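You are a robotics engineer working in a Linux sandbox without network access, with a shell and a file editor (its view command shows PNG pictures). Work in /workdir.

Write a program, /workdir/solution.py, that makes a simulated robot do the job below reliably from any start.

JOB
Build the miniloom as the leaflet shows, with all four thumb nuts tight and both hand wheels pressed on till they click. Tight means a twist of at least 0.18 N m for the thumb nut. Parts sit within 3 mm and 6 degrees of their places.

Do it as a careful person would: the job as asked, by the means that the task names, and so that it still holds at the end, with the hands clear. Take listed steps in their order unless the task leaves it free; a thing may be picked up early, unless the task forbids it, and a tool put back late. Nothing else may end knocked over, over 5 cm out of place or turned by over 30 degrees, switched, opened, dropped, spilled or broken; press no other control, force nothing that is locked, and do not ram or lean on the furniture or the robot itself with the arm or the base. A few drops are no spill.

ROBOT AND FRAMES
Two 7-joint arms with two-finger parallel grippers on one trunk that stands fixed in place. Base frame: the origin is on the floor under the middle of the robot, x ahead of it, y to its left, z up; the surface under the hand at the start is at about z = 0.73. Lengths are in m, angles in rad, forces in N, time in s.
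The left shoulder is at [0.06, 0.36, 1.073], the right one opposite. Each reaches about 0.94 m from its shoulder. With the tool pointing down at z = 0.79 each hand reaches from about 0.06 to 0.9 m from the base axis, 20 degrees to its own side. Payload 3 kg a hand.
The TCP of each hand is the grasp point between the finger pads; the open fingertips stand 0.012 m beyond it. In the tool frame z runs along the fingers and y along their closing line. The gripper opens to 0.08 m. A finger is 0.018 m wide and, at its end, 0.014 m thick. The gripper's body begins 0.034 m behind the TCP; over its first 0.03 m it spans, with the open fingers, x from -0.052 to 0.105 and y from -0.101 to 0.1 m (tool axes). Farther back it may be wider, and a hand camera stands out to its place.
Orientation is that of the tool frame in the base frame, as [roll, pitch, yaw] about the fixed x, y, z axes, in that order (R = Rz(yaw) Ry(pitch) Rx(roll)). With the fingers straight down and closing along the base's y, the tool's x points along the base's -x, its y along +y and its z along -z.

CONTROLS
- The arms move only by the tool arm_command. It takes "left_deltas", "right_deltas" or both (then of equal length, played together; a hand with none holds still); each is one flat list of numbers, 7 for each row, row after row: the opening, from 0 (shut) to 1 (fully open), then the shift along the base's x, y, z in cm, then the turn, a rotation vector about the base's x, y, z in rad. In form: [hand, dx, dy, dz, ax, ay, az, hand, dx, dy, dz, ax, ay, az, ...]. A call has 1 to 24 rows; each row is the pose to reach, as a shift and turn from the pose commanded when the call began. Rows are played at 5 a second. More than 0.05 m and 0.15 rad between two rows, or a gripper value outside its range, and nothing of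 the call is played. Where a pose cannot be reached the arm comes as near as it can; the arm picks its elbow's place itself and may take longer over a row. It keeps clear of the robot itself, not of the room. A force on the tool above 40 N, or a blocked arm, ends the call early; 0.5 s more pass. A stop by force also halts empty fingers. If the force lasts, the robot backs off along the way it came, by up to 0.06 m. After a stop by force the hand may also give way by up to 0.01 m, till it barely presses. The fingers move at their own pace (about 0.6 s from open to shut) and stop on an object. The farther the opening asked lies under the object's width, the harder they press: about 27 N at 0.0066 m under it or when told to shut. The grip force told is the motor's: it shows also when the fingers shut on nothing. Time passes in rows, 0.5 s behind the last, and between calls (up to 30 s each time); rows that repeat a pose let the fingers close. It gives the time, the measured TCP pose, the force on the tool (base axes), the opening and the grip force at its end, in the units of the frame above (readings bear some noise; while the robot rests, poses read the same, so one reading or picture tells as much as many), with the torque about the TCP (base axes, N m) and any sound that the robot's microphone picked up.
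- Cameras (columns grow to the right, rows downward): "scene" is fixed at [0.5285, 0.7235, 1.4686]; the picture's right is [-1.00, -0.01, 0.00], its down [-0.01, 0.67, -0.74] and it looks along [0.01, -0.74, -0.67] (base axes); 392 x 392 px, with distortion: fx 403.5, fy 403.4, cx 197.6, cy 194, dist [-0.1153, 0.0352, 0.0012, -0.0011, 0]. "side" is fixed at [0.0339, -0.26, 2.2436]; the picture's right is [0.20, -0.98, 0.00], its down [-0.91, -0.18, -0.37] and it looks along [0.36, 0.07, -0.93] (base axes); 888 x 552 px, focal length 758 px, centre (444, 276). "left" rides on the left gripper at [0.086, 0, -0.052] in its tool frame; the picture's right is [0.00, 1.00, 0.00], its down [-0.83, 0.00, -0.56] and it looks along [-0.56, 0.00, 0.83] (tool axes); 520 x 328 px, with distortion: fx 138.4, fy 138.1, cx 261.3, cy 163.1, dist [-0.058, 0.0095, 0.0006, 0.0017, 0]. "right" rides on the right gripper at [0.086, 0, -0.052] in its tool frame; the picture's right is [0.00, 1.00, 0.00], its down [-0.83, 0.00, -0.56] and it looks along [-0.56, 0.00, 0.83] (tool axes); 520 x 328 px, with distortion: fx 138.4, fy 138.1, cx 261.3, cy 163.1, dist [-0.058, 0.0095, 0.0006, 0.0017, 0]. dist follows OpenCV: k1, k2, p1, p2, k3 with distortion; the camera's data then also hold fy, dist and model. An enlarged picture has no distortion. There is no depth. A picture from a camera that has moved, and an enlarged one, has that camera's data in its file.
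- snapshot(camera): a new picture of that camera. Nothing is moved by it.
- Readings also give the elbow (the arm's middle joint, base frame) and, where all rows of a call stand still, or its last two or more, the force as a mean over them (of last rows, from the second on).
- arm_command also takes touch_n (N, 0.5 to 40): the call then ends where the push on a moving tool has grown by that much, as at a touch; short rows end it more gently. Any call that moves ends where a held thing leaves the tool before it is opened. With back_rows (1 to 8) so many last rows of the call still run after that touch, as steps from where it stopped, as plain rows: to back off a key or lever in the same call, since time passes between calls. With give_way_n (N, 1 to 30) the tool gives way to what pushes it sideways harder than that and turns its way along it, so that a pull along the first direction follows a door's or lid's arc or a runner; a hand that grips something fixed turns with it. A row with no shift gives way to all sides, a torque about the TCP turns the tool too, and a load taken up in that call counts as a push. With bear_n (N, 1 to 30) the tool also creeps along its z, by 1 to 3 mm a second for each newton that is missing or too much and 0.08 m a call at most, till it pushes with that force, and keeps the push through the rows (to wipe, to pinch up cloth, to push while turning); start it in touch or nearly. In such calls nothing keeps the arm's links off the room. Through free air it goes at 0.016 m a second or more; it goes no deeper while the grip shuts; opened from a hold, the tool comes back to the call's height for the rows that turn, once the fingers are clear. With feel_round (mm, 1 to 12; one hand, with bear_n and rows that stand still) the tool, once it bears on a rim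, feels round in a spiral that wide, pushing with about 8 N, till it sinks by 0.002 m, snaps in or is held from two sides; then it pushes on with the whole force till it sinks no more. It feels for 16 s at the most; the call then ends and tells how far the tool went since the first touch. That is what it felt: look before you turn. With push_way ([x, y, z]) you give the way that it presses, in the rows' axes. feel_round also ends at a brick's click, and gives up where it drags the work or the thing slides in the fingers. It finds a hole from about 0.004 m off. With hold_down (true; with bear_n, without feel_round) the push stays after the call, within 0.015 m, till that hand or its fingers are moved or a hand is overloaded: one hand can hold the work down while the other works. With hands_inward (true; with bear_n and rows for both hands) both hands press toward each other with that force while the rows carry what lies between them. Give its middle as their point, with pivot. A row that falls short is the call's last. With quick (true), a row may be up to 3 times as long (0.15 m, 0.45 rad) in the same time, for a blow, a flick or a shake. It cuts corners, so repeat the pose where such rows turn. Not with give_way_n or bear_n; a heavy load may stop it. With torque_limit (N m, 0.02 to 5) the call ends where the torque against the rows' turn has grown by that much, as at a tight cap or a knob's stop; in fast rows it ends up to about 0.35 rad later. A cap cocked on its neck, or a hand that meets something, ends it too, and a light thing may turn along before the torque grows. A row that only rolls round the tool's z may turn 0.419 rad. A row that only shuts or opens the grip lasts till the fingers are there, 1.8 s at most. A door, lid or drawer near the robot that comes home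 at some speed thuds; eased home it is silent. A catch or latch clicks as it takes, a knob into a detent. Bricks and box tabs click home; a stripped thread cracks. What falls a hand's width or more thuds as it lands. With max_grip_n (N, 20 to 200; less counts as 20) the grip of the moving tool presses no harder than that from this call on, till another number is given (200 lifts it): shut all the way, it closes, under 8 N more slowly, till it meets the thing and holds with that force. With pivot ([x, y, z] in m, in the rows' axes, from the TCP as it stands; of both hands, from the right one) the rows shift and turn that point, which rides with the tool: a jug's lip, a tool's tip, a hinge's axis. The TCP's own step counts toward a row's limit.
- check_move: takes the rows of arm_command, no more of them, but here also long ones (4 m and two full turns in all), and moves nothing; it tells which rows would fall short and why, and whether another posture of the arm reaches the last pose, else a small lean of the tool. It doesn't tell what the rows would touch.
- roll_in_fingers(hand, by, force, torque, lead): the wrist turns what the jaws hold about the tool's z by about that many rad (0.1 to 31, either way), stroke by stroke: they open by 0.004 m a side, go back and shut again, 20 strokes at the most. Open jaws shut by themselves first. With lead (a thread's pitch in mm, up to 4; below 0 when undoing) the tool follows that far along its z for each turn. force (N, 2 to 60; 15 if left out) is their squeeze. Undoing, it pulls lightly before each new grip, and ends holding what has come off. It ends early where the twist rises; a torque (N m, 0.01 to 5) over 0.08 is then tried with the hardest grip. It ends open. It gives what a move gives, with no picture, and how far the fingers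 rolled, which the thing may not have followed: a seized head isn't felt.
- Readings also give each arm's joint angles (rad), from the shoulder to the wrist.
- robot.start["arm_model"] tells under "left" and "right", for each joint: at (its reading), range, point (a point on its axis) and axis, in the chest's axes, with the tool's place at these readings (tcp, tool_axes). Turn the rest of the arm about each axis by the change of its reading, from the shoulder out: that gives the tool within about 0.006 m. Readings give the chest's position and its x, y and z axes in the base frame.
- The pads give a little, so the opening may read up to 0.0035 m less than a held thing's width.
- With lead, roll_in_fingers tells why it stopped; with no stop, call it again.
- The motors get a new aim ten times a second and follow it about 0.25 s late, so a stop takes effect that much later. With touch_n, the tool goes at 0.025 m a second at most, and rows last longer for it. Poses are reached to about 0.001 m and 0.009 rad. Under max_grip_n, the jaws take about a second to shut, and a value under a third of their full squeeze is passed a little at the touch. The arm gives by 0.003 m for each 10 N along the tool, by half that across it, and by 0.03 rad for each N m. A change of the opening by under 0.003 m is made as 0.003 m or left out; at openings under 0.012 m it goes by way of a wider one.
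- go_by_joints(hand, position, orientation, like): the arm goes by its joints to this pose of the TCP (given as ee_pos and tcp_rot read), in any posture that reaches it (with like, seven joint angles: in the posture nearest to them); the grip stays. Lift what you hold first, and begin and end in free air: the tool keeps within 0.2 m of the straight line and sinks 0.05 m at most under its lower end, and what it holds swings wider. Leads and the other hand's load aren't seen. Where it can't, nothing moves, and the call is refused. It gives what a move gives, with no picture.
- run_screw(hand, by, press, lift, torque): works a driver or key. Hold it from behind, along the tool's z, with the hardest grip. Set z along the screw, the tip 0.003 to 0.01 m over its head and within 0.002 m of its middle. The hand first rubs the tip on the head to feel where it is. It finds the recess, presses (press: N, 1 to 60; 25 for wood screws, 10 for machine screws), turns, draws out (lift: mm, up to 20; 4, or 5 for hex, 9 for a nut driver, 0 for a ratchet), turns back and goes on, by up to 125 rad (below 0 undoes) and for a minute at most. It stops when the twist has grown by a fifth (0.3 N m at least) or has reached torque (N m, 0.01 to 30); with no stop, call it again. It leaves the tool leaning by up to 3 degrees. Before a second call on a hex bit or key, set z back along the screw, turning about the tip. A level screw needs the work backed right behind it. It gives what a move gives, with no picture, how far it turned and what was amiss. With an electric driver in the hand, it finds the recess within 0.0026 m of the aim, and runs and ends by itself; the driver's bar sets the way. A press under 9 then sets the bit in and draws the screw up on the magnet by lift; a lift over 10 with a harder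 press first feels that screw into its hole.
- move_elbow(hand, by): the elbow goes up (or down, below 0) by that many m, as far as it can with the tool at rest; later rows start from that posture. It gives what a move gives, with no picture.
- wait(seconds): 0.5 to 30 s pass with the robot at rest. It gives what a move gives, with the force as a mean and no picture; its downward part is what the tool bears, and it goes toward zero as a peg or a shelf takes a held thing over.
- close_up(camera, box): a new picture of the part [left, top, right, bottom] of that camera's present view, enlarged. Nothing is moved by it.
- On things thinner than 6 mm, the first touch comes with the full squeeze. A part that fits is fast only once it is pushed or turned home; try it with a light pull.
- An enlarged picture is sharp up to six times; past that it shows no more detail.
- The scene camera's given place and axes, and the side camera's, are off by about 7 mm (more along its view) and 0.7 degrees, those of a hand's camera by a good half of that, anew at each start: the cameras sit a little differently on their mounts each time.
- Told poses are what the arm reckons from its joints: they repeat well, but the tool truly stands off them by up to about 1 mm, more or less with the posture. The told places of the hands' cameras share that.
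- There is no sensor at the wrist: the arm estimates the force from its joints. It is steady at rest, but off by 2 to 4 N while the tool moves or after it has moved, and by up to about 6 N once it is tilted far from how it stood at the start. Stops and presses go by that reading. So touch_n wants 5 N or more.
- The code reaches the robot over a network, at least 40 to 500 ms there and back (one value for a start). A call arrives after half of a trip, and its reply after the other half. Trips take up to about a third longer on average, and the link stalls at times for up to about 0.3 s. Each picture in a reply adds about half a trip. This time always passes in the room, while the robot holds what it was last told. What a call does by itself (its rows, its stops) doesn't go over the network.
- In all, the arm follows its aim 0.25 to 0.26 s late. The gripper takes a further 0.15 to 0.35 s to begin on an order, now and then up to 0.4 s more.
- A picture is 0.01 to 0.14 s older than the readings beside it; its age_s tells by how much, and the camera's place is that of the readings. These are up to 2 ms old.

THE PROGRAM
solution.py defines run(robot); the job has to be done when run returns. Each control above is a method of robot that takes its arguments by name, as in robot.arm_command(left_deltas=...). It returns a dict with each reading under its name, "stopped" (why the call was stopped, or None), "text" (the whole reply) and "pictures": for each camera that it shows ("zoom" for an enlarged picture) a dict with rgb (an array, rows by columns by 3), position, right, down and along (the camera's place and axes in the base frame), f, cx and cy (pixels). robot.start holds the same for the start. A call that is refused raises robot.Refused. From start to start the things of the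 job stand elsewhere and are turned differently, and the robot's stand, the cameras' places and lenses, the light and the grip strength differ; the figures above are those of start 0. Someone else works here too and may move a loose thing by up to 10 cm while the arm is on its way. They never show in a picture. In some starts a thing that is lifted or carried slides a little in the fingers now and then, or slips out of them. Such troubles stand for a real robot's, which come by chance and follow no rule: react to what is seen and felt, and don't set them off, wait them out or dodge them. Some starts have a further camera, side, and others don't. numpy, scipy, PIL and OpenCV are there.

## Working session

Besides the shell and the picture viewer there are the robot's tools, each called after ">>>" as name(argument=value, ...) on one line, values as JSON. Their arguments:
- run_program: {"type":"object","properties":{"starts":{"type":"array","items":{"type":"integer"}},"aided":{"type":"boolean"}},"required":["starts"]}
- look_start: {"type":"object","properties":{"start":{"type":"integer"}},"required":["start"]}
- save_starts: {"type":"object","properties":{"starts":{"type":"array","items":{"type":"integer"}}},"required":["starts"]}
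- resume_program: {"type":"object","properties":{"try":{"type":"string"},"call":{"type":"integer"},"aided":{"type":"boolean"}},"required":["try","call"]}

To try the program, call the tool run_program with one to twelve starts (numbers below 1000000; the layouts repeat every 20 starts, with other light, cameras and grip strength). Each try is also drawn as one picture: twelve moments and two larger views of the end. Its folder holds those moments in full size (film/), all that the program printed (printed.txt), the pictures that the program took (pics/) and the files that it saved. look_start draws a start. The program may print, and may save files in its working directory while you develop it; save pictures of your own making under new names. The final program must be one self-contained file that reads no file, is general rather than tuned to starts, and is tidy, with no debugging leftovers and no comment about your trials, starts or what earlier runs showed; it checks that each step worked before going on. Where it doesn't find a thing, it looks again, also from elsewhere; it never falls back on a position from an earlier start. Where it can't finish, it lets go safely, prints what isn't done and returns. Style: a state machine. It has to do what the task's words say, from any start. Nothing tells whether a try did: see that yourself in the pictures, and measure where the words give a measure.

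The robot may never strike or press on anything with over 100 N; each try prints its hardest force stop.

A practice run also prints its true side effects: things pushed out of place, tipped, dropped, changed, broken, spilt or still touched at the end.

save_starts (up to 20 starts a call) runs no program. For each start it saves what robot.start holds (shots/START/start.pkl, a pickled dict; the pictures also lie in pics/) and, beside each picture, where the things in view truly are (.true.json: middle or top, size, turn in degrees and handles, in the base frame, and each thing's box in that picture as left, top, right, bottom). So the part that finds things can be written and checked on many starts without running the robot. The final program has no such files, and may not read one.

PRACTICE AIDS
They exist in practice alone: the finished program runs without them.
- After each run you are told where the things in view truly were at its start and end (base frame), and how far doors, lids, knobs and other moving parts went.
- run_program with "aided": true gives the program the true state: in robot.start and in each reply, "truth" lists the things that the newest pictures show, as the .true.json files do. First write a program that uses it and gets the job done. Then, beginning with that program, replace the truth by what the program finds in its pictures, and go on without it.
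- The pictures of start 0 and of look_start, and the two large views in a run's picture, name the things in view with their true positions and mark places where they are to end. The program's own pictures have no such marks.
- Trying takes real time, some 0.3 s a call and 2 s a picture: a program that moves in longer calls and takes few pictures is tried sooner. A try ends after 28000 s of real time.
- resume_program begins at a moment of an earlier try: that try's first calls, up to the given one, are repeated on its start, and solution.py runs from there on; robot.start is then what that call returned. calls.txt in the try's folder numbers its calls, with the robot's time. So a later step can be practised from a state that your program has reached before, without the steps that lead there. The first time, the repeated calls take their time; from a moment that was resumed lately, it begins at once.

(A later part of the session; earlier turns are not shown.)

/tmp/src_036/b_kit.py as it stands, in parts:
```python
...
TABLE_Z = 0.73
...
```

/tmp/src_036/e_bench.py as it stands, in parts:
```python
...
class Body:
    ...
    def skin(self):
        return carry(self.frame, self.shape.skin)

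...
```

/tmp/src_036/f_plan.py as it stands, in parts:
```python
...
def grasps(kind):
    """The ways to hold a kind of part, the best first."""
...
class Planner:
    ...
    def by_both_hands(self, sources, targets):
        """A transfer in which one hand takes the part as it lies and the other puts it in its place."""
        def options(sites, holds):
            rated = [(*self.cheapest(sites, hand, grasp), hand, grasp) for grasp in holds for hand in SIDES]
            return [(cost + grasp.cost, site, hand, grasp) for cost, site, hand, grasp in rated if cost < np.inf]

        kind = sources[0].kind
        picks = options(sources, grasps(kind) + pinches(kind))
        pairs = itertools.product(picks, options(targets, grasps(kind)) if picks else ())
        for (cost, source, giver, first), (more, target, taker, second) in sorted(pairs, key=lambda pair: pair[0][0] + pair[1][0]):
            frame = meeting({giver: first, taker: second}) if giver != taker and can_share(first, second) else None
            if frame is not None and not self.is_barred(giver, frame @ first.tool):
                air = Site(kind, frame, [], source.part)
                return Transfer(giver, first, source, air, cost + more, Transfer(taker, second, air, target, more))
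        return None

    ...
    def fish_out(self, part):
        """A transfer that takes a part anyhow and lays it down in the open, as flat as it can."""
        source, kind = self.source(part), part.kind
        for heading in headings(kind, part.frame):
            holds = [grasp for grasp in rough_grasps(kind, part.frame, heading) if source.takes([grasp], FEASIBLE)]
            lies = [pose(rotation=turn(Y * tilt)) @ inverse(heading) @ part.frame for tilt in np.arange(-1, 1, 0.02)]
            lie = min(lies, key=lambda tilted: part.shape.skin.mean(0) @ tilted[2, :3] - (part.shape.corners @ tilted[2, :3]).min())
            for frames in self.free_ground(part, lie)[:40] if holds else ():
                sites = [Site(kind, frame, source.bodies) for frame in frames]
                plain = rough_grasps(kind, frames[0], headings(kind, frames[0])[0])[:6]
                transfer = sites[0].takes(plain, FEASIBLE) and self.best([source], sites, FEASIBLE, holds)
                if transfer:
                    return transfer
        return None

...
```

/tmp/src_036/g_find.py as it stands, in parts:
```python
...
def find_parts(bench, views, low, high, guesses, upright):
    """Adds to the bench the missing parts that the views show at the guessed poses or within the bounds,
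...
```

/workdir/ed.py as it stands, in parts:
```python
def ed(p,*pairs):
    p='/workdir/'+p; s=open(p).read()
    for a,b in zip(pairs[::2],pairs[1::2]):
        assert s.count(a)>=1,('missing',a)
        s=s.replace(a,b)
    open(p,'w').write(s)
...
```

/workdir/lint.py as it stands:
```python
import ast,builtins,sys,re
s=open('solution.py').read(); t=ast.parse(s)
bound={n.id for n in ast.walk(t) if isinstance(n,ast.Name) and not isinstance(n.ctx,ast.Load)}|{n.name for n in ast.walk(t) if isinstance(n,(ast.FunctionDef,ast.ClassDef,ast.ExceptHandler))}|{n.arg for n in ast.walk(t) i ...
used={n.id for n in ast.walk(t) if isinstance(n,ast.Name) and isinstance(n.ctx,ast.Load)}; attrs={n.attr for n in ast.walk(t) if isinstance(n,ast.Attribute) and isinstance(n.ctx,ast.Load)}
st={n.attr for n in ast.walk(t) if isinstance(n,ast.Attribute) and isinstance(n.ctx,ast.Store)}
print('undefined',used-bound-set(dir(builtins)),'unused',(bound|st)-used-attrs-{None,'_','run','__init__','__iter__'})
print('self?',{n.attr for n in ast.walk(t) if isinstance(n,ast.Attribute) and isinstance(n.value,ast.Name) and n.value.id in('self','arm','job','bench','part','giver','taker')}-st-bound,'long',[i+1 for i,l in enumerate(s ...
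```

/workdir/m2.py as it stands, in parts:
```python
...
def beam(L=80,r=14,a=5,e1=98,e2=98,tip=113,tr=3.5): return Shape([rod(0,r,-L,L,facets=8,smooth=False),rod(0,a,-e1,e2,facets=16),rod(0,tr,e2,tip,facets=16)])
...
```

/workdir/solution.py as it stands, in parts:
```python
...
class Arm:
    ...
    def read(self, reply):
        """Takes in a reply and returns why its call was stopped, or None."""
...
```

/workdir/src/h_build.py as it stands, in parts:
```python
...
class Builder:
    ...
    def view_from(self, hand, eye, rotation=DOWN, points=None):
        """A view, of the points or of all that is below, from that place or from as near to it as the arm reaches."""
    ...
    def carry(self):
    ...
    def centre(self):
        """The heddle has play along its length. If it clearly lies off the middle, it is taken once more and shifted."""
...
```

```bash
cd /workdir && cat src/h_build.py
```

```text
# ---------------------------------------------------------------- the job, as a state machine

AHEAD = (120, 0, 400, 176)
BROAD = (10, 0, 510, 315)
WIDE = (50, 0, 470, 270)
ALONG = (130, 0, 390, 260)
TOUCH, FIRM_PUSH = 8, 31
TIGHT, THREAD_PITCH, STROKE = 0.21, 1.0, 2.4
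FASTENED, ON_STUDS = ('nut', 'wheel'), ('keeper', 'rail')
LEEWAY = {'nut': 9.5, 'wheel': 4, 'heddle': 5.5}
MOST_MISHAPS, MOST_PLANS = 25, 120
MISRECKONINGS = (ArithmeticError, AttributeError, LookupError, TypeError, ValueError)


class Mishap(Exception):
    """A step did not work; the machine recovers and plans anew."""


class Builder:
    """Each state is a method that returns the next state, or None at the end."""

    def __init__(self, robot):
        self.robot = robot
        self.arms = {hand: Arm(robot, hand) for hand in SIDES}
        self.arm = self.bench = self.planner = self.job = None
        self.held, self.taken_at, self.braced = None, None, False
        self.leads, self.guesses, self.doubted, self.examined = [], [], [], []
        self.views, self.entries, self.flaws = [], [], []
        self.mishaps = self.plans = self.searches = self.sweeps = self.setbacks = self.attempts = 0
        self.height = self.proofs = 0

    def run(self):
        state = self.find_plate
        while state:
            state = self.step(state)

    def step(self, state):
        try:
            return state()
        except (Mishap, self.robot.Refused) + MISRECKONINGS as mishap:
            print(f'{state.__name__}: {mishap}')
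            self.mishaps += 1
            if state == self.finish:
                return None
            return self.recover if self.mishaps < MOST_MISHAPS else self.finish

    # -- helpers

    def route(self, arm, start, goal, held=None):
        part = None if held is None else self.job.part
        load = [] if held is None else [carry(held, part.shape.skin)]
        return Relief(self.bench.bodies(part)).route(arm.hand, start, goal, load)

    def travel(self, arm, goal, held=None):
        corners = self.route(arm, arm.pose, goal, held) if self.bench else [goal, goal]
        if corners is None:
            raise Mishap('no way leads there')
        self.follow(arm, corners, 0.045 if held is None else 0.03)

    def follow(self, arm, corners, stride):
        arm.raise_elbow()
        self.go(arm, *corners[:-1], stride=stride)
        arm.straighten()
        if length(corners[-1][:3, 3] - arm.pose[:3, 3]) > 3 * MM:
            self.go(arm, corners[-1], stride=0.014)

    @staticmethod
    def go(arm, *corners, **options):
        stopped = arm.move(*corners, **options)
        if stopped:
            raise Mishap(stopped)

    def park(self, arm):
        if length(arm.pose[:3, 3] - PARKED[arm.hand][:3, 3]) > 0.03:
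            self.travel(arm, PARKED[arm.hand])

    def take_arm(self, hand):
        self.park(self.arms['left' if hand == 'right' else 'right'])
        self.arm = self.arms[hand]
        return self.arm

    def view_from(self, hand, eye, rotation=DOWN, points=None):
        """A view, of the points or of all that is below, from that place or from as near to it as the arm reaches."""
        arm, tool = self.take_arm(hand), pose(eye, rotation) @ at(-86, 0, 52)
        ease = SHOULDERS[hand] + 0.45 * X - tool[:3, 3]
        choices = [shifted(tool, share * ease) for share in np.linspace(0, 1, 30)]
        self.travel(arm, next((choice for choice in choices if reach_margin(hand, choice) > 0.015
                               and self.route(arm, arm.pose, choice)), choices[-1]))
        return arm.look(AHEAD if points is None else arm.window(points))

    def look_round(self, centre):
        """Views of a place on the table from four sides."""
        hand, views = 'left' if centre[1] > 0 else 'right', []
        for yaw in (0.9, 0.1, -0.8, -1.9):
            swing = turn(Z * yaw * SIDES[hand]) @ turn(Y * -0.15)
            views.append(self.view_from(hand, np.r_[centre[:2], TABLE_Z] + swing @ (-0.07, 0, 0.33), swing @ DOWN))
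        return views

    def look_all_over(self, shift):
        views = []
        for row, y in enumerate((0.42, 0.2, -0.03, -0.27, -0.5)):
            for x, skew in ((-0.13, -0.04), (0.07, 0.04))[::BOTH[row % 2]]:
                eye = self.bench.origin[:3, 3] + (x, y + skew, 0.34) + shift
                views.append(self.view_from('left' if y > 0 else 'right', eye))
        return views

    def scene(self, views, *without):
        return Scene(views, self.bench.table, self.bench.bodies(*without))

    def lose(self, part, *frames):
        """Strikes a part off the bench, to be looked for round its last known pose and at the other poses."""
        for parts in (self.bench.loose, self.bench.fitted):
            if part in parts:
                parts.remove(part)
        self.leads.append(part.centre)
        self.guesses += [(part.kind, frame) for frame in frames or [part.frame]]

    def goal(self, short=0.0):
        """The tool pose that holds the part so many mm short of its place."""
        target = self.job.target
        frame = target.frame if target.seat is None else self.bench.plate.frame @ target.seat
        return shifted(frame, way_out(self.job.kind, frame) * short * MM) @ inverse(self.held)

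    def outward(self):
        return unit(self.goal(1)[:3, 3] - self.goal()[:3, 3])

    def shortfall(self):
        """How many mm the held part is still short of its place."""
        return (self.arm.pose[:3, 3] - self.goal()[:3, 3]) @ self.outward() / MM

    def aside(self):
        """How many mm the held part lies beside the way to its place."""
        return length((self.arm.pose - self.goal(self.shortfall()))[:3, 3]) / MM

    def measure_part(self, closely):
        """Finds the held part in a new picture, which it returns."""
        arm, part = self.arm, self.job.part
        self.check_grip()
        part.frame = arm.pose @ self.held
        if closely and part.kind not in LONG_GRIPS:
            view = arm.look(arm.window(np.vstack([part.corners + 0.02 * way for way in (X, -X, Y, -Y, -2 * Z)])))
        else:
            view = arm.look(ALONG if closely else WIDE)
        self.held = fit_held(part, self.held, arm.pose, [view], self.bench.fitted).frame
        view.blockers.append((part.shape, arm.pose @ self.held))
        return view

    def measure(self, spread):
        """Finds the held part in a new picture, and the loom in all those taken since it was last touched."""
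        self.views.append(self.measure_part(bool(self.views)))
        if not self.measure_loom(self.views, spread):
            raise Mishap('the loom is not where it was')
        if length(turn_of((self.held @ self.job.grasp.tool)[:3, :3])) > 0.26:
            self.give_up_hold(f'the {self.job.kind} has turned too far in the fingers')

    def give_up_hold(self, reason):
        self.setbacks = max(self.setbacks, 1)
        raise Mishap(reason)

    def measure_loom(self, views, spread, guess=None):
        loom = fit_loom(self.bench, views, spread, self.bench.plate.frame if guess is None else guess)
        if loom.quality > 0.4:
            self.bench.move_plate(loom.frame)
        return loom.quality > 0.4

    def feel_in(self, enough):
        """While the part rests on a rim and still gets on, feels round for the opening."""
        before = np.inf
        while enough < self.shortfall() < before - 2 and self.holding():
            before = self.shortfall()
            self.arm.play([self.arm.pose] * 3, bear_n=TOUCH, feel_round=3, push_way=(-self.outward()).tolist())

    def holding(self):
        return self.arm.holds(self.job.grasp.width, self.job.grasp.rough)

    def check_grip(self):
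        if not self.holding():
            raise Mishap(f'the {self.job.kind} is not in the fingers')

    # -- getting to know the table

    def find_plate(self):
        arm = self.take_arm('right')
        for place in ((0.52, -0.06, 1.14), (0.45, -0.2, 1.2), (0.45, 0.1, 1.2)):
            self.travel(arm, pose(place + 0.01 * self.mishaps * Y, DOWN))
            plate = find_base(arm.look(BROAD), [])
            if plate is not None:
                self.bench = Bench(plate)
                return self.calibrate
        raise Mishap('the base plate is not to be seen')

    def calibrate(self):
        """Looks at the plate with each wrist turned four ways, to learn how its camera sits."""
        plate, plates = self.bench.plate.frame, []
        for hand in ('right', 'left'):
            views = []
            for yaw, tilt in ((-1.4, 0), (0, 0.25), (0, -0.3), (0.9, 0)):
                swing = turn(Z * yaw * SIDES[hand]) @ turn(Y * tilt)
                views.append(self.view_from(hand, plate[:3, 3] + swing @ (-0.06, 0, 0.25), swing @ DOWN))
            starts = [shifted(plate, 0.012 * way) for way in (0 * X, X, -X, Y, -Y)]
            agreement, mount, plate = max((fit_mount(views, start) for start in starts), key=lambda found: found[0])
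            if agreement < 0.6:
                raise Mishap('the plate does not look the same from all sides')
            self.arm.mount = mount
            plates.append(plate)
        self.bench = Bench(nudged(plates[0], step_between(*plates) / 2))
        self.planner = Planner(self.bench)
        return self.survey

    def survey(self):
        """Looks over the whole table, from new places each time."""
        bench = self.bench
        views = self.look_all_over(((0, 0, 0), (0.04, -0.1, -0.03), (-0.03, 0.09, -0.03))[self.sweeps % 3])
        self.sweeps += 1
        if all(body.kind != 'leaflet' or body.centre[1] > bench.high[1] for body in bench.fixed):
            bench.fixed.append(find_leaflet(views, bench.origin))
        for upright in (False, True) if bench.loose or bench.fitted else (True,):
            self.leads += find_parts(bench, views, -np.inf, np.inf, bench.rests, upright)
        return self.plan

    def search(self):
        """Looks round a place for missing parts, however they lie."""
        centre = self.leads[0]
        self.leads = [lead for lead in self.leads if length((lead - centre)[:2]) > 0.05]
        views = self.look_round(centre)
        if length((centre - self.bench.plate.centre)[:2]) < 0.2:
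            self.measure_loom(views, 6)
        self.searches += 1
        for upright in (False, True):
            leads = find_parts(self.bench, views, centre[:2] - 0.28, centre[:2] + 0.28, self.guesses + self.bench.rests, upright)
            self.leads += [lead for lead in leads if length((lead - centre)[:2]) > 0.05 and self.searches < 6]
        return self.plan

    def examine_beam(self):
        """Looks closely at both ends of a beam, to be sure which has the long tip."""
        beam = self.examined[-1]
        views = [self.view_from('left' if beam.centre[1] > 0 else 'right', np.r_[beam.centre[:2] - (0.05, 0), TABLE_Z + 0.28],
                                points=carry(beam.frame, 1.25 * beam.shape.corners))]
        scene = self.scene(views, beam)
        sighting = scene.locate('beam', beam.frame, 5)
        if sighting.sure > 0.45:
            beam.frame = max((sighting.frame, sighting.frame @ at(0, 0, 0, 180)), key=scene.tip_shows)
        return self.plan

    # -- mishaps

    def recover(self):
        arm, job = self.arm, self.job
        if self.taken_at is not None:
            self.planner.bar(job.hand, self.taken_at)
        if self.held is not None:
            if self.holding():
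                return self.withdraw
            job.part.frame, self.held = arm.pose @ self.held, None
            self.lose(job.part, job.source.frame, shifted(job.target.frame, (job.kind == 'nut') * 6.5 * MM * Z))
            arm.grip(min(arm.width + 0.012, (job.grasp.width + 8) * MM))
        self.unbrace()
        for other in self.arms.values():
            if length(other.pose[:3, 3] - MEETING) < 0.12:
                other.move(other.pose @ at(0, 0, -130), stride=0.02)
        if arm.pose[2, 3] < TABLE_Z + 0.2:
            arm.move(shifted(arm.pose, 0.06 * way_in(arm.pose)), stride=0.015)
        return self.unbend if self.planner else self.find_plate

    def withdraw(self):
        """Backs a held part away to try again; the second time, it is put down to be taken anew."""
        job, arm, bench = self.job, self.arm, self.bench
        self.setbacks += 1
        if self.setbacks > 4:
            return self.let_go
        clear = ENTRIES[job.kind][0] + 10
        if length(arm.pose[:3, 3] - self.goal()[:3, 3]) < clear * MM:
            self.go(arm, shifted(arm.pose, self.outward() * (clear - self.shortfall()) * MM), stride=0.005)
        self.unbrace()
        self.take_arm(job.hand)
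        if self.views and not self.measure_loom(self.views, 6):
            self.go(arm, shifted(arm.pose, 0.12 * Z))
            view = self.measure_part(False)
            if not self.measure_loom([view], 8):
                self.measure_loom([view], 8, find_base(view, bench.fixed))
        if self.setbacks > 1:
            self.planner.bar(job.hand, job.target.frame @ job.grasp.tool)
            for refuge in itertools.islice(self.planner.refuges(job, self.held), 12):
                way = self.route(arm, arm.pose, refuge.frame @ inverse(self.held), self.held)
                if way and arm.can_follow(way):
                    job.target, job.sequel = refuge, None
                    break
        return self.carry

    def let_go(self):
        """Sets the held part down right where the hand is, to be looked for anew."""
        arm, part = self.arm, self.job.part
        arm.move(shifted(arm.pose, (TABLE_Z - arm.pose[2, 3]) * Z), stride=0.005, touch_n=TOUCH)
        arm.grip(arm.width + 0.012)
        part.frame, self.held = arm.pose @ self.held, None
        self.lose(part)
        return self.recover

    def unbend(self):
        """An elbow that has swung out could meet a wall; with the tool upright in free air it comes back."""
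        arm = self.arm
        if arm.elbow_out:
            with contextlib.suppress(Mishap):
                self.travel(arm, pose((0.5, 0.5 * arm.pose[1, 3], TABLE_Z + 0.26), DOWN))
        return self.plan

    # -- one transfer

    def plan(self):
        bench, kind = self.bench, self.bench.next_kind()
        self.plans, self.taken_at = self.plans + 1, None
        if kind is None or self.plans > MOST_PLANS:
            return self.finish
        if any(map(bench.unfound, SEATS)):
            if self.leads:
                return self.search
            if self.sweeps < (3 if bench.unfound(kind) else 2):
                return self.survey
        else:
            self.leads, self.guesses, self.sweeps, self.searches = [], [], 0, 0
        for part, seat, twist in itertools.product(bench.loose, bench.free_seats(kind), likenesses(kind)):
            if part.kind == kind not in FASTENED and part.upright and part.off(bench.plate.frame @ seat @ twist) < 2:
                bench.seat(part, seat @ twist)
                return self.plan
        for part in bench.loose:
            if part.kind == kind == 'beam' and part not in self.examined:
< truncated lines 329-380 >
...eturn self.plan
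        part.frame = pose(found[:3, 3], part.frame[:3, :3]) if spins else found
        job.source = self.planner.source(part)
        return self.plan if gone or job.source.gaps(job.grasp).min() < -1 * MM else self.grasp

    def grasp(self):
        job, arm = self.job, self.arm
        tool = job.part.frame @ job.grasp.tool
        up = way_in(tool)
        arm.move(shifted(tool, 0.06 * up), shifted(tool, 0.025 * up), stride=0.005, touch_n=TOUCH) \
            or arm.move(shifted(tool, 0.021 * up), tool, stride=0.005, touch_n=TOUCH)
        self.taken_at = tool
        if arm.pose[2, 3] - tool[2, 3] > 3 * MM:
            raise Mishap(f'the hand touched something over the {job.kind}')
        centred = (job.kind == 'nut', True, False)
        self.held = shifted(inverse(job.grasp.tool), np.where(centred, 0, carry(inverse(arm.pose), tool[:3, 3])))
        arm.grip(0)
        self.check_grip()
        if job.kind == 'nut' and job.target.seat is not None and job.target.has(job.part):
            self.height, self.attempts, self.proofs = self.shortfall(), 0, 0
            return self.screw
        slides = job.kind == 'heddle' and job.part.upright and job.target.seat is None and not job.sequel
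        return self.slide if slides else self.lift

    def slide(self):
        arm = self.arm
        shift = self.job.target.frame[:3, 3] - self.job.source.frame[:3, 3]
        along = self.job.part.frame[:3, 0]
        end = shifted(arm.pose, along * (along @ shift))
        self.go(arm, shifted(arm.pose, 3 * MM * Z), shifted(end, 3 * MM * Z), end, stride=0.008)
        return self.release

    def lift(self):
        job, arm = self.job, self.arm
        self.go(arm, shifted(arm.pose, 0.02 * way_out(job.kind, job.part.frame)), stride=0.005)
        self.check_grip()
        return self.carry

    def carry(self):
        job, self.taken_at = self.job, None
        if job.sequel:
            self.travel(self.arm, self.goal(), self.held)
            return self.hand_over
        if job.target.seat is None:
            self.travel(self.arm, self.goal(40), self.held)
            return self.lay_down if job.grasp.rough else self.set_down
        self.entries, self.attempts, self.arm.sounds = list(ENTRIES[job.kind]), 0, ''
        return self.sight

    def hand_over(self):
        """The other hand takes the part in the air; only then does this one let go."""
        giver, taker, sequel = self.arm, self.arms[self.job.sequel.hand], self.job.sequel
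        self.measure_part(True)
        self.go(giver, self.goal(), stride=0.01)
        tool = giver.pose @ self.held @ sequel.grasp.tool
        ready = tool @ at(0, 0, -130)
        taker.opening = opening = (sequel.grasp.width + 12) * MM
        self.go(taker, shifted(ready, SIDES[taker.hand] * 0.1 * Y), ready, tool @ at(0, 0, -50))
        stopped = taker.move(tool, stride=0.005, touch_n=TOUCH)
        if not stopped:
            taker.grip(0)
        if stopped or not taker.holds(sequel.grasp.width):
            taker.grip(opening)
            self.go(taker, ready)
            raise Mishap(f'the other hand could not take the {sequel.kind}')
        giver.grip((self.job.grasp.width + 12) * MM)
        self.job, self.arm, self.held = sequel, taker, inverse(sequel.grasp.tool)
        back = giver.pose @ at(0, 0, -130)
        self.go(giver, back, shifted(back, SIDES[giver.hand] * 0.1 * Y), stride=0.02)
        self.park(giver)
        self.measure_part(True)
        return self.carry

    def sight(self):
        """Hovers beside the seat, so that the part does not hide it."""
        hover = self.goal(self.entries[0] + 22)
        side = hover[:3, 1] * np.sign(hover[:3, 1] @ (self.bench.plate.centre - hover[:3, 3]))
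        self.travel(self.arm, shifted(hover, side * 0.04 * (self.job.kind == 'frame')), self.held)
        self.views = []
        self.measure(6)
        return self.brace if self.job.kind == 'wheel' and not self.braced else self.align

    def brace(self):
        """The left hand takes hold of the left side of the loom, opposite the wheel's seat."""
        left = self.arms['left']
        hold = levelled(self.bench.plate.frame) @ at(np.sign(self.job.target.seat[0, 3]) * 36, 90, 63) @ pose(rotation=DOWN)
        left.opening = 0.034
        self.travel(left, shifted(hold, 0.035 * Z))
        self.braced = True
        self.go(left, hold, stride=0.005, touch_n=TOUCH)
        left.grip(0)
        if not left.holds(16):
            raise Mishap('the left hand has no hold on the loom')
        self.views = []
        return self.align

    def unbrace(self):
        left = self.arms['left']
        if self.braced:
            left.grip(0.034)
            left.move(shifted(left.pose, 0.07 * Z))
            self.braced = False

    def set_down(self):
        self.measure_part(True)
        self.arm.move(self.goal(25), self.goal(-1), stride=0.005, touch_n=TOUCH)
        if self.job.kind in dict(RESTING):
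            self.feel_in(4)
        self.check_grip()
        if self.shortfall() > 5 + 5 * self.setbacks:
            raise Mishap(f'something is in the way of the {self.job.kind}')
        return self.release

    def lay_down(self):
        """Lets a roughly held part settle on the table, where it is then looked for anew."""
        job, arm = self.job, self.arm
        arm.move(self.goal(25), self.goal(), stride=0.005, touch_n=TOUCH)
        arm.grip(job.target.opening(job.grasp))
        job.part.frame, self.held = job.target.frame, None
        self.lose(job.part)
        raise Mishap(f'the {job.kind} had to be laid down')

    def align(self):
        """Hovers just short of the seat until a picture asks for no more than a small correction."""
        hover = self.entries[0] + 5
        for _ in range(3):
            self.go(self.arm, self.goal(hover + 10), self.goal(hover), stride=0.005)
            self.measure(2.5)
            if length(step_between(self.arm.pose, self.goal(hover)) * (1, 1, 1, 0.1, 0.1, 0.1)) < 4 * MM:
                break
        self.arm.move(self.goal(hover - 2.5), stride=0.003, touch_n=TOUCH)
        return self.thread if self.job.kind in ON_STUDS else self.insert

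    def thread(self):
        """Stirs the part onto its two studs, at first only so far that it can't jam if one end stays up."""
        arm, part, entry = self.arm, self.job.part, self.entries[0]
        radius = (1.2, 1.2, 1.8, 0.8, 1.5)[self.attempts] * MM
        angles = np.arange(20) * np.pi / 3 + 2.4 * self.attempts
        stir = [nudged(self.goal(short), np.r_[turn(Z * angle) @ X * radius, Z * 0.006 * np.sin(0.7 * angle)])
                for short, angle in zip(np.linspace(entry + 1, entry - 4, len(angles)), angles)]
        arm.play(stir + [self.goal(entry - 5.5)] * 2, touch_n=1.5 * TOUCH)
        self.measure_part(True)
        part.frame = arm.pose @ self.held
        if part.off(self.goal() @ self.held) > entry - 1.5:
            return self.retry
        arm.move(self.goal(entry - 6), self.goal(-2), stride=0.003, touch_n=TOUCH)
        self.feel_in(3)
        return self.release

    def insert(self):
        arm, kind, entry = self.arm, self.job.kind, self.entries[0]
        depth, leeway = self.entries[1] + 5 if self.entries[1:] else -2, LEEWAY.get(kind, 3)
        arm.move(self.goal(entry + 2), self.goal(depth), stride=0.003, touch_n=TOUCH)
        self.feel_in(max(depth, 0) + leeway)
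        self.check_grip()
        if self.aside() > 3:
            self.views = []
            self.measure(7)
        self.height = self.shortfall()
        astray = self.aside() > 3.5 + self.attempts / 2 + 2 * (kind == 'heddle')
        if astray or not -4 - 5 * (kind == 'wheel') < self.height < max(depth, 0) + leeway:
            return self.retry
        if kind == 'nut' and self.height < 2:
            self.give_up_hold('the nut does not take the thread')
        if kind == 'heddle' and self.height < leeway and self.aside() > 1:
            arm.move(self.goal(self.height + 1), self.goal(self.height), stride=MM, touch_n=TOUCH)
        self.entries, self.attempts, self.proofs = self.entries[1:], 0, 0
        return self.align if self.height > leeway else {'nut': self.screw, 'wheel': self.press}.get(kind, self.release)

    def retry(self):
        self.attempts += 1
        if self.attempts > (4 if self.job.kind in ON_STUDS else 3):
            raise Mishap(f'the {self.job.kind} does not go in')
        back = self.entries[0] + 10 - self.shortfall()
        self.go(self.arm, shifted(self.arm.pose, self.outward() * back * MM), stride=0.004)
        self.views = []
        self.measure(5)
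        return self.align

    def screw(self):
        """One stroke of the wrist. A nut is tight once it has twice withstood the twist and then held against the hand."""
        arm = self.arm
        if not self.attempts and length(lean_and_yaw(arm.hand, arm.pose)[0]) > 0.04:
            self.attempts += 1
            arm.grip(0.037)
            return self.regrip
        arm.grip(0)
        withstood = (self.height < 2 or self.attempts > 8) and arm.twist(0.7, swing=0.035, torque_limit=TIGHT)
        angle = min(STROKE - arm.roll, 0.8 if withstood else np.inf)
        arm.twist(angle, 0.8 * MM, 0.06 if withstood else 0.41)
        self.height = max(self.height - THREAD_PITCH * angle / (2 * np.pi), 0.3)
        borne = arm.torque[2]
        arm.grip(0.037)
        self.proofs += bool(withstood) and borne - arm.torque[2] > 0.08
        self.attempts += 1
        if self.proofs < 2 and self.attempts < 24:
            return self.regrip
        if self.proofs < 2:
            self.flaws.append('a thumb nut did not prove tight')
        return self.release

    def regrip(self):
        """Turns the open hand back and sees how far the nut has come."""
        arm, nut = self.arm, self.job.part
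        if arm.roll > STROKE - 1.5:
            arm.twist(-STROKE - arm.roll)
        nut.frame = self.goal(self.height) @ self.held
        if self.attempts % 2:
            view = arm.look(arm.window(carry(nut.frame, 2 * nut.shape.corners)))
            found = fit([(nut.shape, ALONE)], nut.frame, [view], [], (0.3, 0.3, 4, 0.1, 0.1, 0.1), (4, 3, 2, 1, 1))
            if found.quality > 0.5:
                self.height = max(self.height + 0.7 * (found.frame[2, 3] - nut.frame[2, 3]) / MM, 0.3)
        above = self.goal(self.height) @ self.held @ self.job.grasp.tool
        upright = pose(above[:3, 3], turn(Z * lean_and_yaw(arm.hand, arm.pose)[1]) @ DOWN)
        arm.play(between(arm.hand, arm.pose, upright, 0.01, 0.06))
        return self.screw

    def press(self):
        """Pushes the wheel along its axle till it clicks; if it does not, again with the shut fingertips."""
        arm, out = self.arm, self.outward()
        while 'snap' not in arm.sounds and arm.force @ out < FIRM_PUSH + 2 * self.attempts and self.shortfall() > -30:
            if arm.move(shifted(arm.pose, -2 * MM * out), stride=MM):
                break
        arm.move(shifted(arm.pose, out * (arm.force @ out) * 0.45 * MM), stride=0.003)
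        if 'snap' in arm.sounds:
            return self.release
        self.attempts += 1
        if self.attempts > 2:
            raise Mishap('the wheel does not click')
        if self.attempts == 1:
            arm.grip(0.055)
            self.go(arm, shifted(self.goal(25), -0.002 * Z), stride=0.008)
            arm.grip(0)
            arm.move(shifted(self.goal(-10), -0.002 * Z), stride=0.003, touch_n=TOUCH)
        return self.press

    def release(self):
        job, arm, out = self.job, self.arm, self.outward()
        job.part.frame, self.held = job.target.frame, None
        if job.target.seat is not None:
            self.bench.seat(job.part, job.target.seat)
        arm.grip(job.target.opening(job.grasp))
        arm.move(shifted(arm.pose, 0.015 * out), shifted(arm.pose, 0.015 * out + 0.055 * Z), stride=0.012)
        self.unbrace()
        return self.centre if job.kind == 'heddle' and job.target.seat is not None else self.check

    def centre(self):
        """The heddle has play along its length. If it clearly lies off the middle, it is taken once more and shifted."""
        def ends_show(far):
            frame, others = shifted(heddle.frame, far * MM * along), self.bench.bodies(heddle)
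            return fit([(heddle.shape, ALONE)], frame, views, others, (1, 1, 0.3, 0.01, 0.01, 0.3), (1.2, 1, 1)).weakest

        job, arm, views = self.job, self.arm, [self.arm.look(WIDE)]
        self.measure_loom(views, 6)
        heddle, along = job.part, job.part.frame[:3, 0]
        far = max((-3, -2, 2, 3), key=ends_show)
        if ends_show(far) > max(0.35, *map(ends_show, (-1, 0, 1))) + 0.15:
            off = far * MM * along
            tool = shifted(heddle.frame @ job.grasp.tool, off)
            if not arm.move(shifted(tool, 0.03 * Z), tool, stride=0.005, touch_n=TOUCH):
                arm.grip(0)
                arm.move(shifted(arm.pose, MM * Z), shifted(arm.pose, MM * Z - 0.55 * off), stride=MM)
                arm.grip(job.target.opening(job.grasp))
            arm.move(shifted(tool, 0.07 * Z), stride=0.012)
        return self.check

    def check(self):
        """Sees that the part is where it was put, if need be from more sides; with the heddle, the blocks too.
        Nuts and wheels have shown it by holding."""
        def in_place(part):
            sighting = self.scene(views, part).locate(part.kind, part.frame, 3)
            return sighting.fit.quality > 0.62 and part.off(sighting.frame) < (2.8 if fitted else 4)

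        job, views = self.job, [self.arm.look(WIDE)]
        fitted, unsure = job.part.seat is not None, [job.part]
        if fitted:
            self.measure_loom(views, 6)
            unsure = [] if job.kind in FASTENED else self.bench.fitted[-3:] if job.kind == 'heddle' else unsure
        unsure = [part for part in unsure if not in_place(part)]
        if fitted and unsure:
            views = self.look_round(job.part.centre)
            self.measure_loom(views, 6)
        for part in [part for part in unsure if not in_place(part)]:
            print(f'check: the {part.kind} is not where it was put')
            self.lose(part)
        return self.unbend

    def finish(self):
        """Sets down whatever is still held, takes the hands away and tells what is not done."""
        with contextlib.suppress(Mishap, self.robot.Refused):
            if self.held is not None:
                self.let_go()
            self.unbrace()
        for arm in self.arms.values():
            with contextlib.suppress(Mishap, self.robot.Refused):
                self.park(arm)
        missing = [kind for kind in SEATS for _ in (self.bench.free_seats(kind) if self.bench else SEATS[kind])]
        undone = self.flaws + (['not fitted: ' + ', '.join(missing)] if missing else [])
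        print('; '.join(undone) or 'The miniloom is built.')
        return None


def run(robot):
    Builder(robot).run()
```

```bash
cd /workdir && cat ed.py && python3 - <<'EOF'
from ed import ed
ed('src/f_plan.py',
"""        pairs = itertools.product(picks, options(targets, grasps(kind)) if picks else ())
        for (cost, source, giver, first), (more, target, taker, second) in sorted(pairs, key=lambda pair: pair[0][0] + pair[1][0]):
""",
"""        pairs = sorted(itertools.product(picks, options(targets, grasps(kind)) if picks else ()),
                       key=lambda pair: pair[0][0] + pair[1][0])
        for (cost, source, giver, first), (more, target, taker, second) in pairs:
""")
ed('src/f_plan.py',
"""            lie = min(lies, key=lambda tilted: part.shape.skin.mean(0) @ tilted[2, :3] - (part.shape.corners @ tilted[2, :3]).min())
""",
"""            lie = min(lies, key=lambda tilted: ((part.shape.skin.mean(0) - part.shape.corners) @ tilted[2, :3]).max())
""")
ed('src/h_build.py',
"""        self.searches += 1
        for upright in (False, True):
            leads = find_parts(self.bench, views, centre[:2] - 0.28, centre[:2] + 0.28, self.guesses + self.bench.rests, upright)
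""",
"""        self.searches += 1
        low, high = centre[:2] - 0.28, centre[:2] + 0.28
        for upright in (False, True):
            leads = find_parts(self.bench, views, low, high, self.guesses + self.bench.rests, upright)
""")
ed('src/h_build.py',
"""        views = [self.view_from('left' if beam.centre[1] > 0 else 'right', np.r_[beam.centre[:2] - (0.05, 0), TABLE_Z + 0.28],
                                points=carry(beam.frame, 1.25 * beam.shape.corners))]
""",
"""        hand, eye = 'left' if beam.centre[1] > 0 else 'right', np.r_[beam.centre[:2] - (0.05, 0), TABLE_Z + 0.28]
        views = [self.view_from(hand, eye, points=carry(beam.frame, 1.25 * beam.shape.corners))]
""")
EOF
cat src/b_kit.py; cat src/e_bench.py
```

```text
def ed(p,*pairs):
    p='/workdir/'+p; s=open(p).read()
    for a,b in zip(pairs[::2],pairs[1::2]):
        assert s.count(a)>=1,('missing',a)
        s=s.replace(a,b)
    open(p,'w').write(s)
def sub(p,start,end,new):
    p='/workdir/'+p; s=open(p).read(); i=s.index(start); j=s.index(end,i+1) if end else len(s)
    open(p,'w').write(s[:i]+new+s[j:])


# ---------------------------------------------------------------- the kit (sizes in mm)
# A part's own x runs along it and its own z points up as it is fitted.
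# The loom's frame has its origin in the middle of the base plate's top.

TABLE_Z = 0.73
PLATE = 20
BOTH = (1, -1)


def at(x, y, z, degrees=0):
    return pose(np.array([x, y, z]) * MM, turn(Z * np.radians(degrees)))


def side_frame_shape():
    solids = [box(6.5, 8, (0, 24))]
    for s in BOTH:
        solids += [box((s * 6.5, s * 59.5), 8, (0, 66)), box((s * 59.5, s * 70.5), 8, (0, 40.7)),
                   box((s * 70.5, s * 125), 8, (0, 66)), box((s * 55, s * 85), 5, (-13, 0)),
                   rod(2, 3, 66, 101, (s * 108, 0), 12)]
    return Shape(solids)


BEAM_TIP = Shape([rod(0, 3.2, 99, 111, facets=12)], spacing=1.2)
SHAPES = {
    'base': Shape([box(130, 110, (-PLATE, 0))],
                  [box((s * 54.7, s * 85.3), (t * 84.7, t * 95.3), (-15, 0)) for s in BOTH for t in BOTH]),
    'frame': side_frame_shape(),
    'stretcher': Shape([box(98, 6, (-16, 0)), box(81.5, 3.2, (-30, -16))]),
    'beam': Shape([rod(0, 14.07, -79.7, 79.7, facets=8, smooth=False), rod(0, 5, -100, 99, facets=12), *BEAM_TIP.solids]),
    'keeper': Shape([box(125, 8, 5)], [rod(2, 3.6, -5, 5, (s * 108, 0), 16) for s in BOTH] + [box(10.4, 4.4, 5)]),
    'rail': Shape([box(105, 12, 6)], [rod(2, 3.8, -6, 6, (s * 90, 0), 16) for s in BOTH]),
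    'nut': Shape([rod(2, 12.7, -2, 6), rod(2, 7, -6, -2, facets=16)], [rod(2, 3.3, -6, 6, facets=16)]),
    'wheel': Shape([rod(0, 21, -7, 7, facets=32), rod(0, 12.4, 7, 13)]),
    'block': Shape([box((s * 4.6, s * 18), 8, (0, 52)) for s in BOTH] + [box(4.6, 8, (0, 38)), box(10, 4, (-9, 0))]),
    'heddle': Shape([box(102, 4, (-18, 0)), box(79, 1, (-70, -18)), box(81, 4, (-82, -70))]),
    'frame rest': Shape([box(99.5, 15.3, (0, 17))], [box((s * 54.7, s * 85.3), 5.3, (2, 17)) for s in BOTH]),
    'block rest': Shape([box(18, 12.3, (0, 13))], [box(10.5, 4.5, (2, 13))]),
    'wheel rest': Shape([box(15, 10, (0, 42))]),
    'stretcher rest': Shape([box(30, (s * 3.6, s * 15), (0, 14)) for s in BOTH]),
    'heddle rest': Shape([box(40, (s * 4.4, s * 12.4), (0, 16)) for s in BOTH]),
    'leaflet': Shape([Prism([(0, 0), (274, 115), (274, 120), (0, 120)], 1, -212, 212)], spacing=7),
    'tray': Shape([box(155, (0, 300), (0, 33))], spacing=6),
    'table': Shape([box((-222, 425), (-752, 462), (-10, 0))], spacing=100),
    'wall': Shape([box(500, 10, (0, 600))], spacing=10),
}

# The kit's rests, and the parts that may stand in them, round the base plate.
RESTS = [('stretcher rest', at(25, 403, -PLATE)), ('heddle rest', at(25, -403, -PLATE))]
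RESTS += [('frame rest', at(25, s * 180, -PLATE)) for s in BOTH]
RESTS += [('block rest', at(-155, s * 184.7, -PLATE)) for s in BOTH]
RESTS += [('wheel rest', at(-155, y, -PLATE)) for y in (395, -375)]
SURROUNDINGS = [('tray', at(-15, 512, -PLATE)), ('leaflet', at(195, 725, -PLATE)), ('wall', at(0, -810, -PLATE))]
RESTING = [('heddle', at(25, -403, 64)), ('stretcher', at(25, 403, 12))]
RESTING += [('frame', at(25, s * 180, -3.5)) for s in BOTH]
RESTING += [('wheel', at(-155, y, 11, -90)) for y in (378, -392)]

# The leaflet's steps, in order: the kind of part and its seats in the loom.
SEATS = {
    'frame': [at(0, s * 90, 0) for s in BOTH],
    'stretcher': [at(0, 0, 40, 90)],
    'beam': [at(s * 65, 0, 45.7, -90) for s in BOTH],
    'keeper': [at(0, s * 90, 71) for s in BOTH],
    'rail': [at(s * 108, 0, 82, 90) for s in BOTH],
    'nut': [at(s * 108, t * 90, 94) for s in BOTH for t in BOTH],
    'wheel': [at(s * 65, -107, 45.7, -90) for s in BOTH],
    'block': [at(0, s * 90, 76) for s in BOTH],
    'heddle': [at(0, 0, 132, 90)],
}

# How far short of its seat a part first meets the loom, and where it meets it again.
ENTRIES = {'frame': (13,), 'stretcher': (56,), 'beam': (34,), 'keeper': (35,), 'rail': (25,), 'nut': (13,),
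           'wheel': (13,), 'block': (9,), 'heddle': (78, 14)}

# Colours as tints() gives them (red over green, green over blue, brightness), and their spreads.
COLOURS = {
    'table': ((0.00, 0.00, -0.01), (0.03, 0.05, 0.30)),
    'rest': ((0.30, 0.03, -0.10), (0.07, 0.12, 0.38)),
    'base': ((0.54, 0.09, -0.18), (0.07, 0.12, 0.30)),
    'frame': ((0.43, 0.27, 0.20), (0.08, 0.12, 0.30)),
    'stretcher': ((0.66, 0.16, 0.06), (0.10, 0.12, 0.35)),
    'beam': ((0.42, 0.23, 0.28), (0.07, 0.12, 0.30)),
    'keeper': ((0.70, 0.19, -0.03), (0.09, 0.12, 0.30)),
    'rail': ((0.26, 0.01, 0.35), (0.07, 0.12, 0.30)),
    'nut': ((0.39, 0.69, 0.05), (0.11, 0.32, 0.30)),
    'wheel': ((-0.37, -0.15, -0.48), (0.15, 0.12, 0.34)),
    'block': ((0.44, 0.14, -0.48), (0.14, 0.12, 0.30)),
    'heddle': ((0.25, -0.04, 0.22), (0.07, 0.12, 0.30)),
    'glare': ((0.20, -0.22, 0.50), (0.07, 0.12, 0.20)),
    'other': ((0.25, -0.10, -0.30), (0.20, 0.30, 0.70)),
}

# ---------------------------------------------------------------- the hand (tool frame, mm)

DOWN = np.diag([-1.0, 1.0, -1.0])
FULL_OPENING = 0.08
PALM = Shape([Prism([(-34, -20), (-34, 20), (-95, 32), (-125, 32), (-125, -32), (-95, -32)], 1, -102, 102),
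              box((-53, -20), 18, (-90, -47)),
              Prism([(-49, 91), (-75, 109), (-125, 25), (-90, 25), (-60, 70)], 1, -17, 17),
              rod(2, 62, -270, -125, facets=8)], spacing=7)
PALM_BODY = Shape(PALM.solids[:1], spacing=20)


@functools.lru_cache(maxsize=None)
def fingers(opening):
    """Both fingers at an opening in whole mm."""
    inner = opening / 2
    outline = [(inner, 12), (inner, -34), (inner + 27, -34), (inner + 27, -24), (inner + 14, 12)]
    return Shape([Prism([(s * y, z) for y, z in outline[::s]], 0, -9.5, 9.5) for s in BOTH], spacing=6)


# ---------------------------------------------------------------- what stands where

class Body:
    """A thing of a known kind at a known pose. It unpacks as (shape, frame)."""

    def __init__(self, kind, frame, seat=None):
        self.kind, self.shape, self.frame, self.seat = kind, SHAPES[kind], frame, seat

    def __iter__(self):
        return iter((self.shape, self.frame))

    @property
    def centre(self):
        return self.frame[:3, 3]

    @property
    def upright(self):
        return self.frame[2, 2] > 0.998

    @property
    def corners(self):
        return carry(self.frame, self.shape.corners)

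    @property
    def skin(self):
        return carry(self.frame, self.shape.skin)

    def off(self, frame):
        """How many mm its ends lie from where they would in that pose."""
        ends = self.shape.corners * X
        return length(carry(frame, ends) - carry(self.frame, ends)).max() / MM


def overlaps(body, others):
    points = body.skin[::3]
    return any(length(other.centre - body.centre) < 5 * MM or length(other.centre - body.centre) < 0.45
               and other.shape.holds(carry(inverse(other.frame), points), 3.5 * MM).any() for other in others)


class Bench:
    """All that is known of the table: the plate, what stays put, and the loose and the fitted parts."""

    def __init__(self, plate):
        self.plate = Body('base', plate)
        self.origin = pose(plate[:3, 3])
        self.fixed = [Body(kind, self.origin @ place) for kind, place in RESTS + SURROUNDINGS]
        self.rests = [(kind, self.origin @ place) for kind, place in RESTING]
        self.loose, self.fitted = [], []
        self.table = Body('table', self.origin @ at(0, 0, -PLATE))
        self.low, self.high = self.table.corners.min(0)[:2], self.table.corners.max(0)[:2]

    def bodies(self, *without):
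        return [body for body in [self.plate] + self.fixed + self.fitted + self.loose if body not in without]

    def move_plate(self, frame):
        self.plate.frame = frame
        for part in self.fitted:
            part.frame = frame @ part.seat

    def seat(self, part, seat):
        part.seat = seat
        self.loose.remove(part)
        self.fitted.append(part)
        self.move_plate(levelled(self.plate.frame))

    def free_seats(self, kind):
        taken = [part.seat[:3, 3] for part in self.fitted if part.kind == kind]
        return [seat for seat in SEATS[kind] if all(length(seat[:3, 3] - place) > 0.03 for place in taken)]

    def next_kind(self):
        return next((kind for kind in SEATS if self.free_seats(kind)), None)

    def unfound(self, kind):
        return len(self.free_seats(kind)) - sum(part.kind == kind for part in self.loose)

    def when_due(self, kind):
        """The bodies that can't be moved aside when it is this kind's turn."""
        earlier = itertools.takewhile(lambda other: other != kind, SEATS)
        return [self.plate] + self.fixed + self.fitted + [
            Body(other, self.plate.frame @ seat) for other in earlier for seat in self.free_seats(other)]

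    def over_plate(self, point):
        return (np.abs(carry(inverse(self.plate.frame), point)[:2]) < (0.13, 0.11)).all()


class Relief:
    """A height map of some bodies, for finding free ground and the height to travel at."""

    CELL = 5 * MM
    CORNER, SIZE = np.array([-0.1, -1.2]), (300, 480)

    def __init__(self, bodies):
        points = np.vstack([body.skin for body in bodies])
        heights = np.full(self.SIZE, TABLE_Z)
        np.maximum.at(heights, self.cells(points), points[:, 2])
        self.heights = ndimage.grey_closing(heights, 4)
        self.padded = np.maximum(ndimage.maximum_filter(heights, 9), TABLE_Z + 0.045)

    def cells(self, points):
        cells = np.clip(np.round((points[..., :2] - self.CORNER) / self.CELL), 0, np.subtract(self.SIZE, 1))
        return cells[..., 0].astype(int), cells[..., 1].astype(int)

    def room(self, floor):
        """For each cell: how far the ground round it is level at that height."""
        return ndimage.distance_transform_edt(np.abs(self.heights - floor) < 2.5 * MM) * self.CELL

    def route(self, hand, start, goal, load=()):
        """The corners of a way up, across and down that clears everything, or None.
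        `load` holds the points of what the hand carries, in the tool's frame."""
        points = np.vstack([PALM.skin, fingers(30).skin, fingers(80).skin, *load])
        routes = []
        for pulls in itertools.product((0, 0.5, 1), repeat=2):
            turns = [shifted(end, X * pull * (np.clip(end[0, 3], 0.45, 0.5) - end[0, 3]))
                     for end, pull in zip((start, goal), pulls)]
            flat = [start] + [corner for corner, pull in zip(turns, pulls) if pull] + [goal]
            height = max(self.height_for(step, points) for step in [start] + through(hand, flat, 0.025))
            corners = [eased(hand, shifted(corner, Z * max(height - corner[2, 3], 0))) for corner in flat]
            least = min(reach_margin(hand, start), reach_margin(hand, goal), 0) - 0.003
            if all(reach_margin(hand, step) > least for step in through(hand, corners, 0.025)[1:]):
                routes.append((height + 0.01 * sum(pulls), corners + [goal]))
                if height < TABLE_Z + 0.25:
                    break
        return min(routes, key=lambda route: route[0])[1] if routes else None

    def height_for(self, tool, points):
        points = carry(tool, points)
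        return tool[2, 3] + (self.padded[self.cells(points)] - points[:, 2]).max() + 0.025
```

```bash
cd /workdir && python3 - <<'EOF'
p='/workdir/src/a_geom.py'
s=open(p).read()
if not s.startswith('"""'):
    s='''"""Builds the miniloom in the leaflet's order.

The kit is described by the shapes and colours of its parts. Their poses come from fitting those shapes to
the pictures of the hand cameras. A state machine (Builder, at the end) plans one transfer at a time, checks
each step by sight or by feel, and after a mishap finds the parts again and plans anew.
"""

'''+s
    open(p,'w').write(s)
EOF
./build.sh && python3 lint.py; awk 'length>125 {print FILENAME": "FNR": "length}' solution.py; wc -l solution.py; grep -n "open(\|import \|truth\|print(" solution.py; diff -r src /tmp/src_036
```

```text
undefined set() unused set()
self? set() long [] 2254
2253 solution.py
8:import contextlib
9:import copy
10:import functools
11:import itertools
13:import cv2
14:import numpy as np
15:from scipy import ndimage
16:from scipy.spatial.transform import Rotation
1612:            print(f'{state.__name__}: {mishap}')
2233:            print(f'check: the {part.kind} is not where it was put')
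2248:        print('; '.join(undone) or 'The miniloom is built.')
diff -r src/a_geom.py /tmp/src_036/a_geom.py
1,7d0
< """Builds the miniloom in the leaflet's order.
< 
< The kit is described by the shapes and colours of its parts. Their poses come from fitting those shapes to
< the pictures of the hand cameras. A state machine (Builder, at the end) plans one transfer at a time, checks
< each step by sight or by feel, and after a mishap finds the parts again and plans anew.
< """
< 
diff -r src/f_plan.py /tmp/src_036/f_plan.py
285,287c285,286
<         pairs = sorted(itertools.product(picks, options(targets, grasps(kind)) if picks else ()),
<                        key=lambda pair: pair[0][0] + pair[1][0])
<         for (cost, source, giver, first), (more, target, taker, second) in pairs:
---
>         pairs = itertools.product(picks, options(targets, grasps(kind)) if picks else ())
>         for (cost, source, giver, first), (more, target, taker, second) in sorted(pairs, key=lambda pair: pair[0][0] + pair[1][0]):
343c342
<             lie = min(lies, key=lambda tilted: ((part.shape.skin.mean(0) - part.shape.corners) @ tilted[2, :3]).max())
---
>             lie = min(lies, key=lambda tilted: part.shape.skin.mean(0) @ tilted[2, :3] - (part.shape.corners @ tilted[2, :3]).min())
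diff -r src/h_build.py /tmp/src_036/h_build.py
231d230
<         low, high = centre[:2] - 0.28, centre[:2] + 0.28
233c232
<             leads = find_parts(self.bench, views, low, high, self.guesses + self.bench.rests, upright)
---
>             leads = find_parts(self.bench, views, centre[:2] - 0.28, centre[:2] + 0.28, self.guesses + self.bench.rests, upright)
240,241c239,240
<         hand, eye = 'left' if beam.centre[1] > 0 else 'right', np.r_[beam.centre[:2] - (0.05, 0), TABLE_Z + 0.28]
<         views = [self.view_from(hand, eye, points=carry(beam.frame, 1.25 * beam.shape.corners))]
---
>         views = [self.view_from('left' if beam.centre[1] > 0 else 'right', np.r_[beam.centre[:2] - (0.05, 0), TABLE_Z + 0.28],
>                                 points=carry(beam.frame, 1.25 * beam.shape.corners))]
540,541c539
<         astray = self.aside() > 3.5 + self.attempts / 2 + 2 * (kind == 'heddle')
<         if astray or not -4 - 5 * (kind == 'wheel') < self.height < max(depth, 0) + leeway:
---
>         if not -4 < self.height < max(depth, 0) + leeway or self.aside() > 3.5 + self.attempts / 2 + 2 * (kind == 'heddle'):
628c626
<         """The heddle has play along its length. If it clearly lies off the middle, it is taken once more and shifted."""
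---
>         """The heddle has play along its length. If it lies off the middle, it is taken once more and shifted."""
636,638c634,635
<         far = max((-3, -2, 2, 3), key=ends_show)
<         if ends_show(far) > max(0.35, *map(ends_show, (-1, 0, 1))) + 0.15:
<             off = far * MM * along
---
>         off = max(range(-3, 4), key=lambda far: ends_show(far) + 0.04 * abs(far)) * MM * along
>         if length(off) > 1.5 * MM:
642c639
<                 arm.move(shifted(arm.pose, MM * Z), shifted(arm.pose, MM * Z - 0.55 * off), stride=MM)
---
>                 arm.move(shifted(arm.pose, MM * Z), shifted(arm.pose, MM * Z - 0.65 * off), stride=MM)
```

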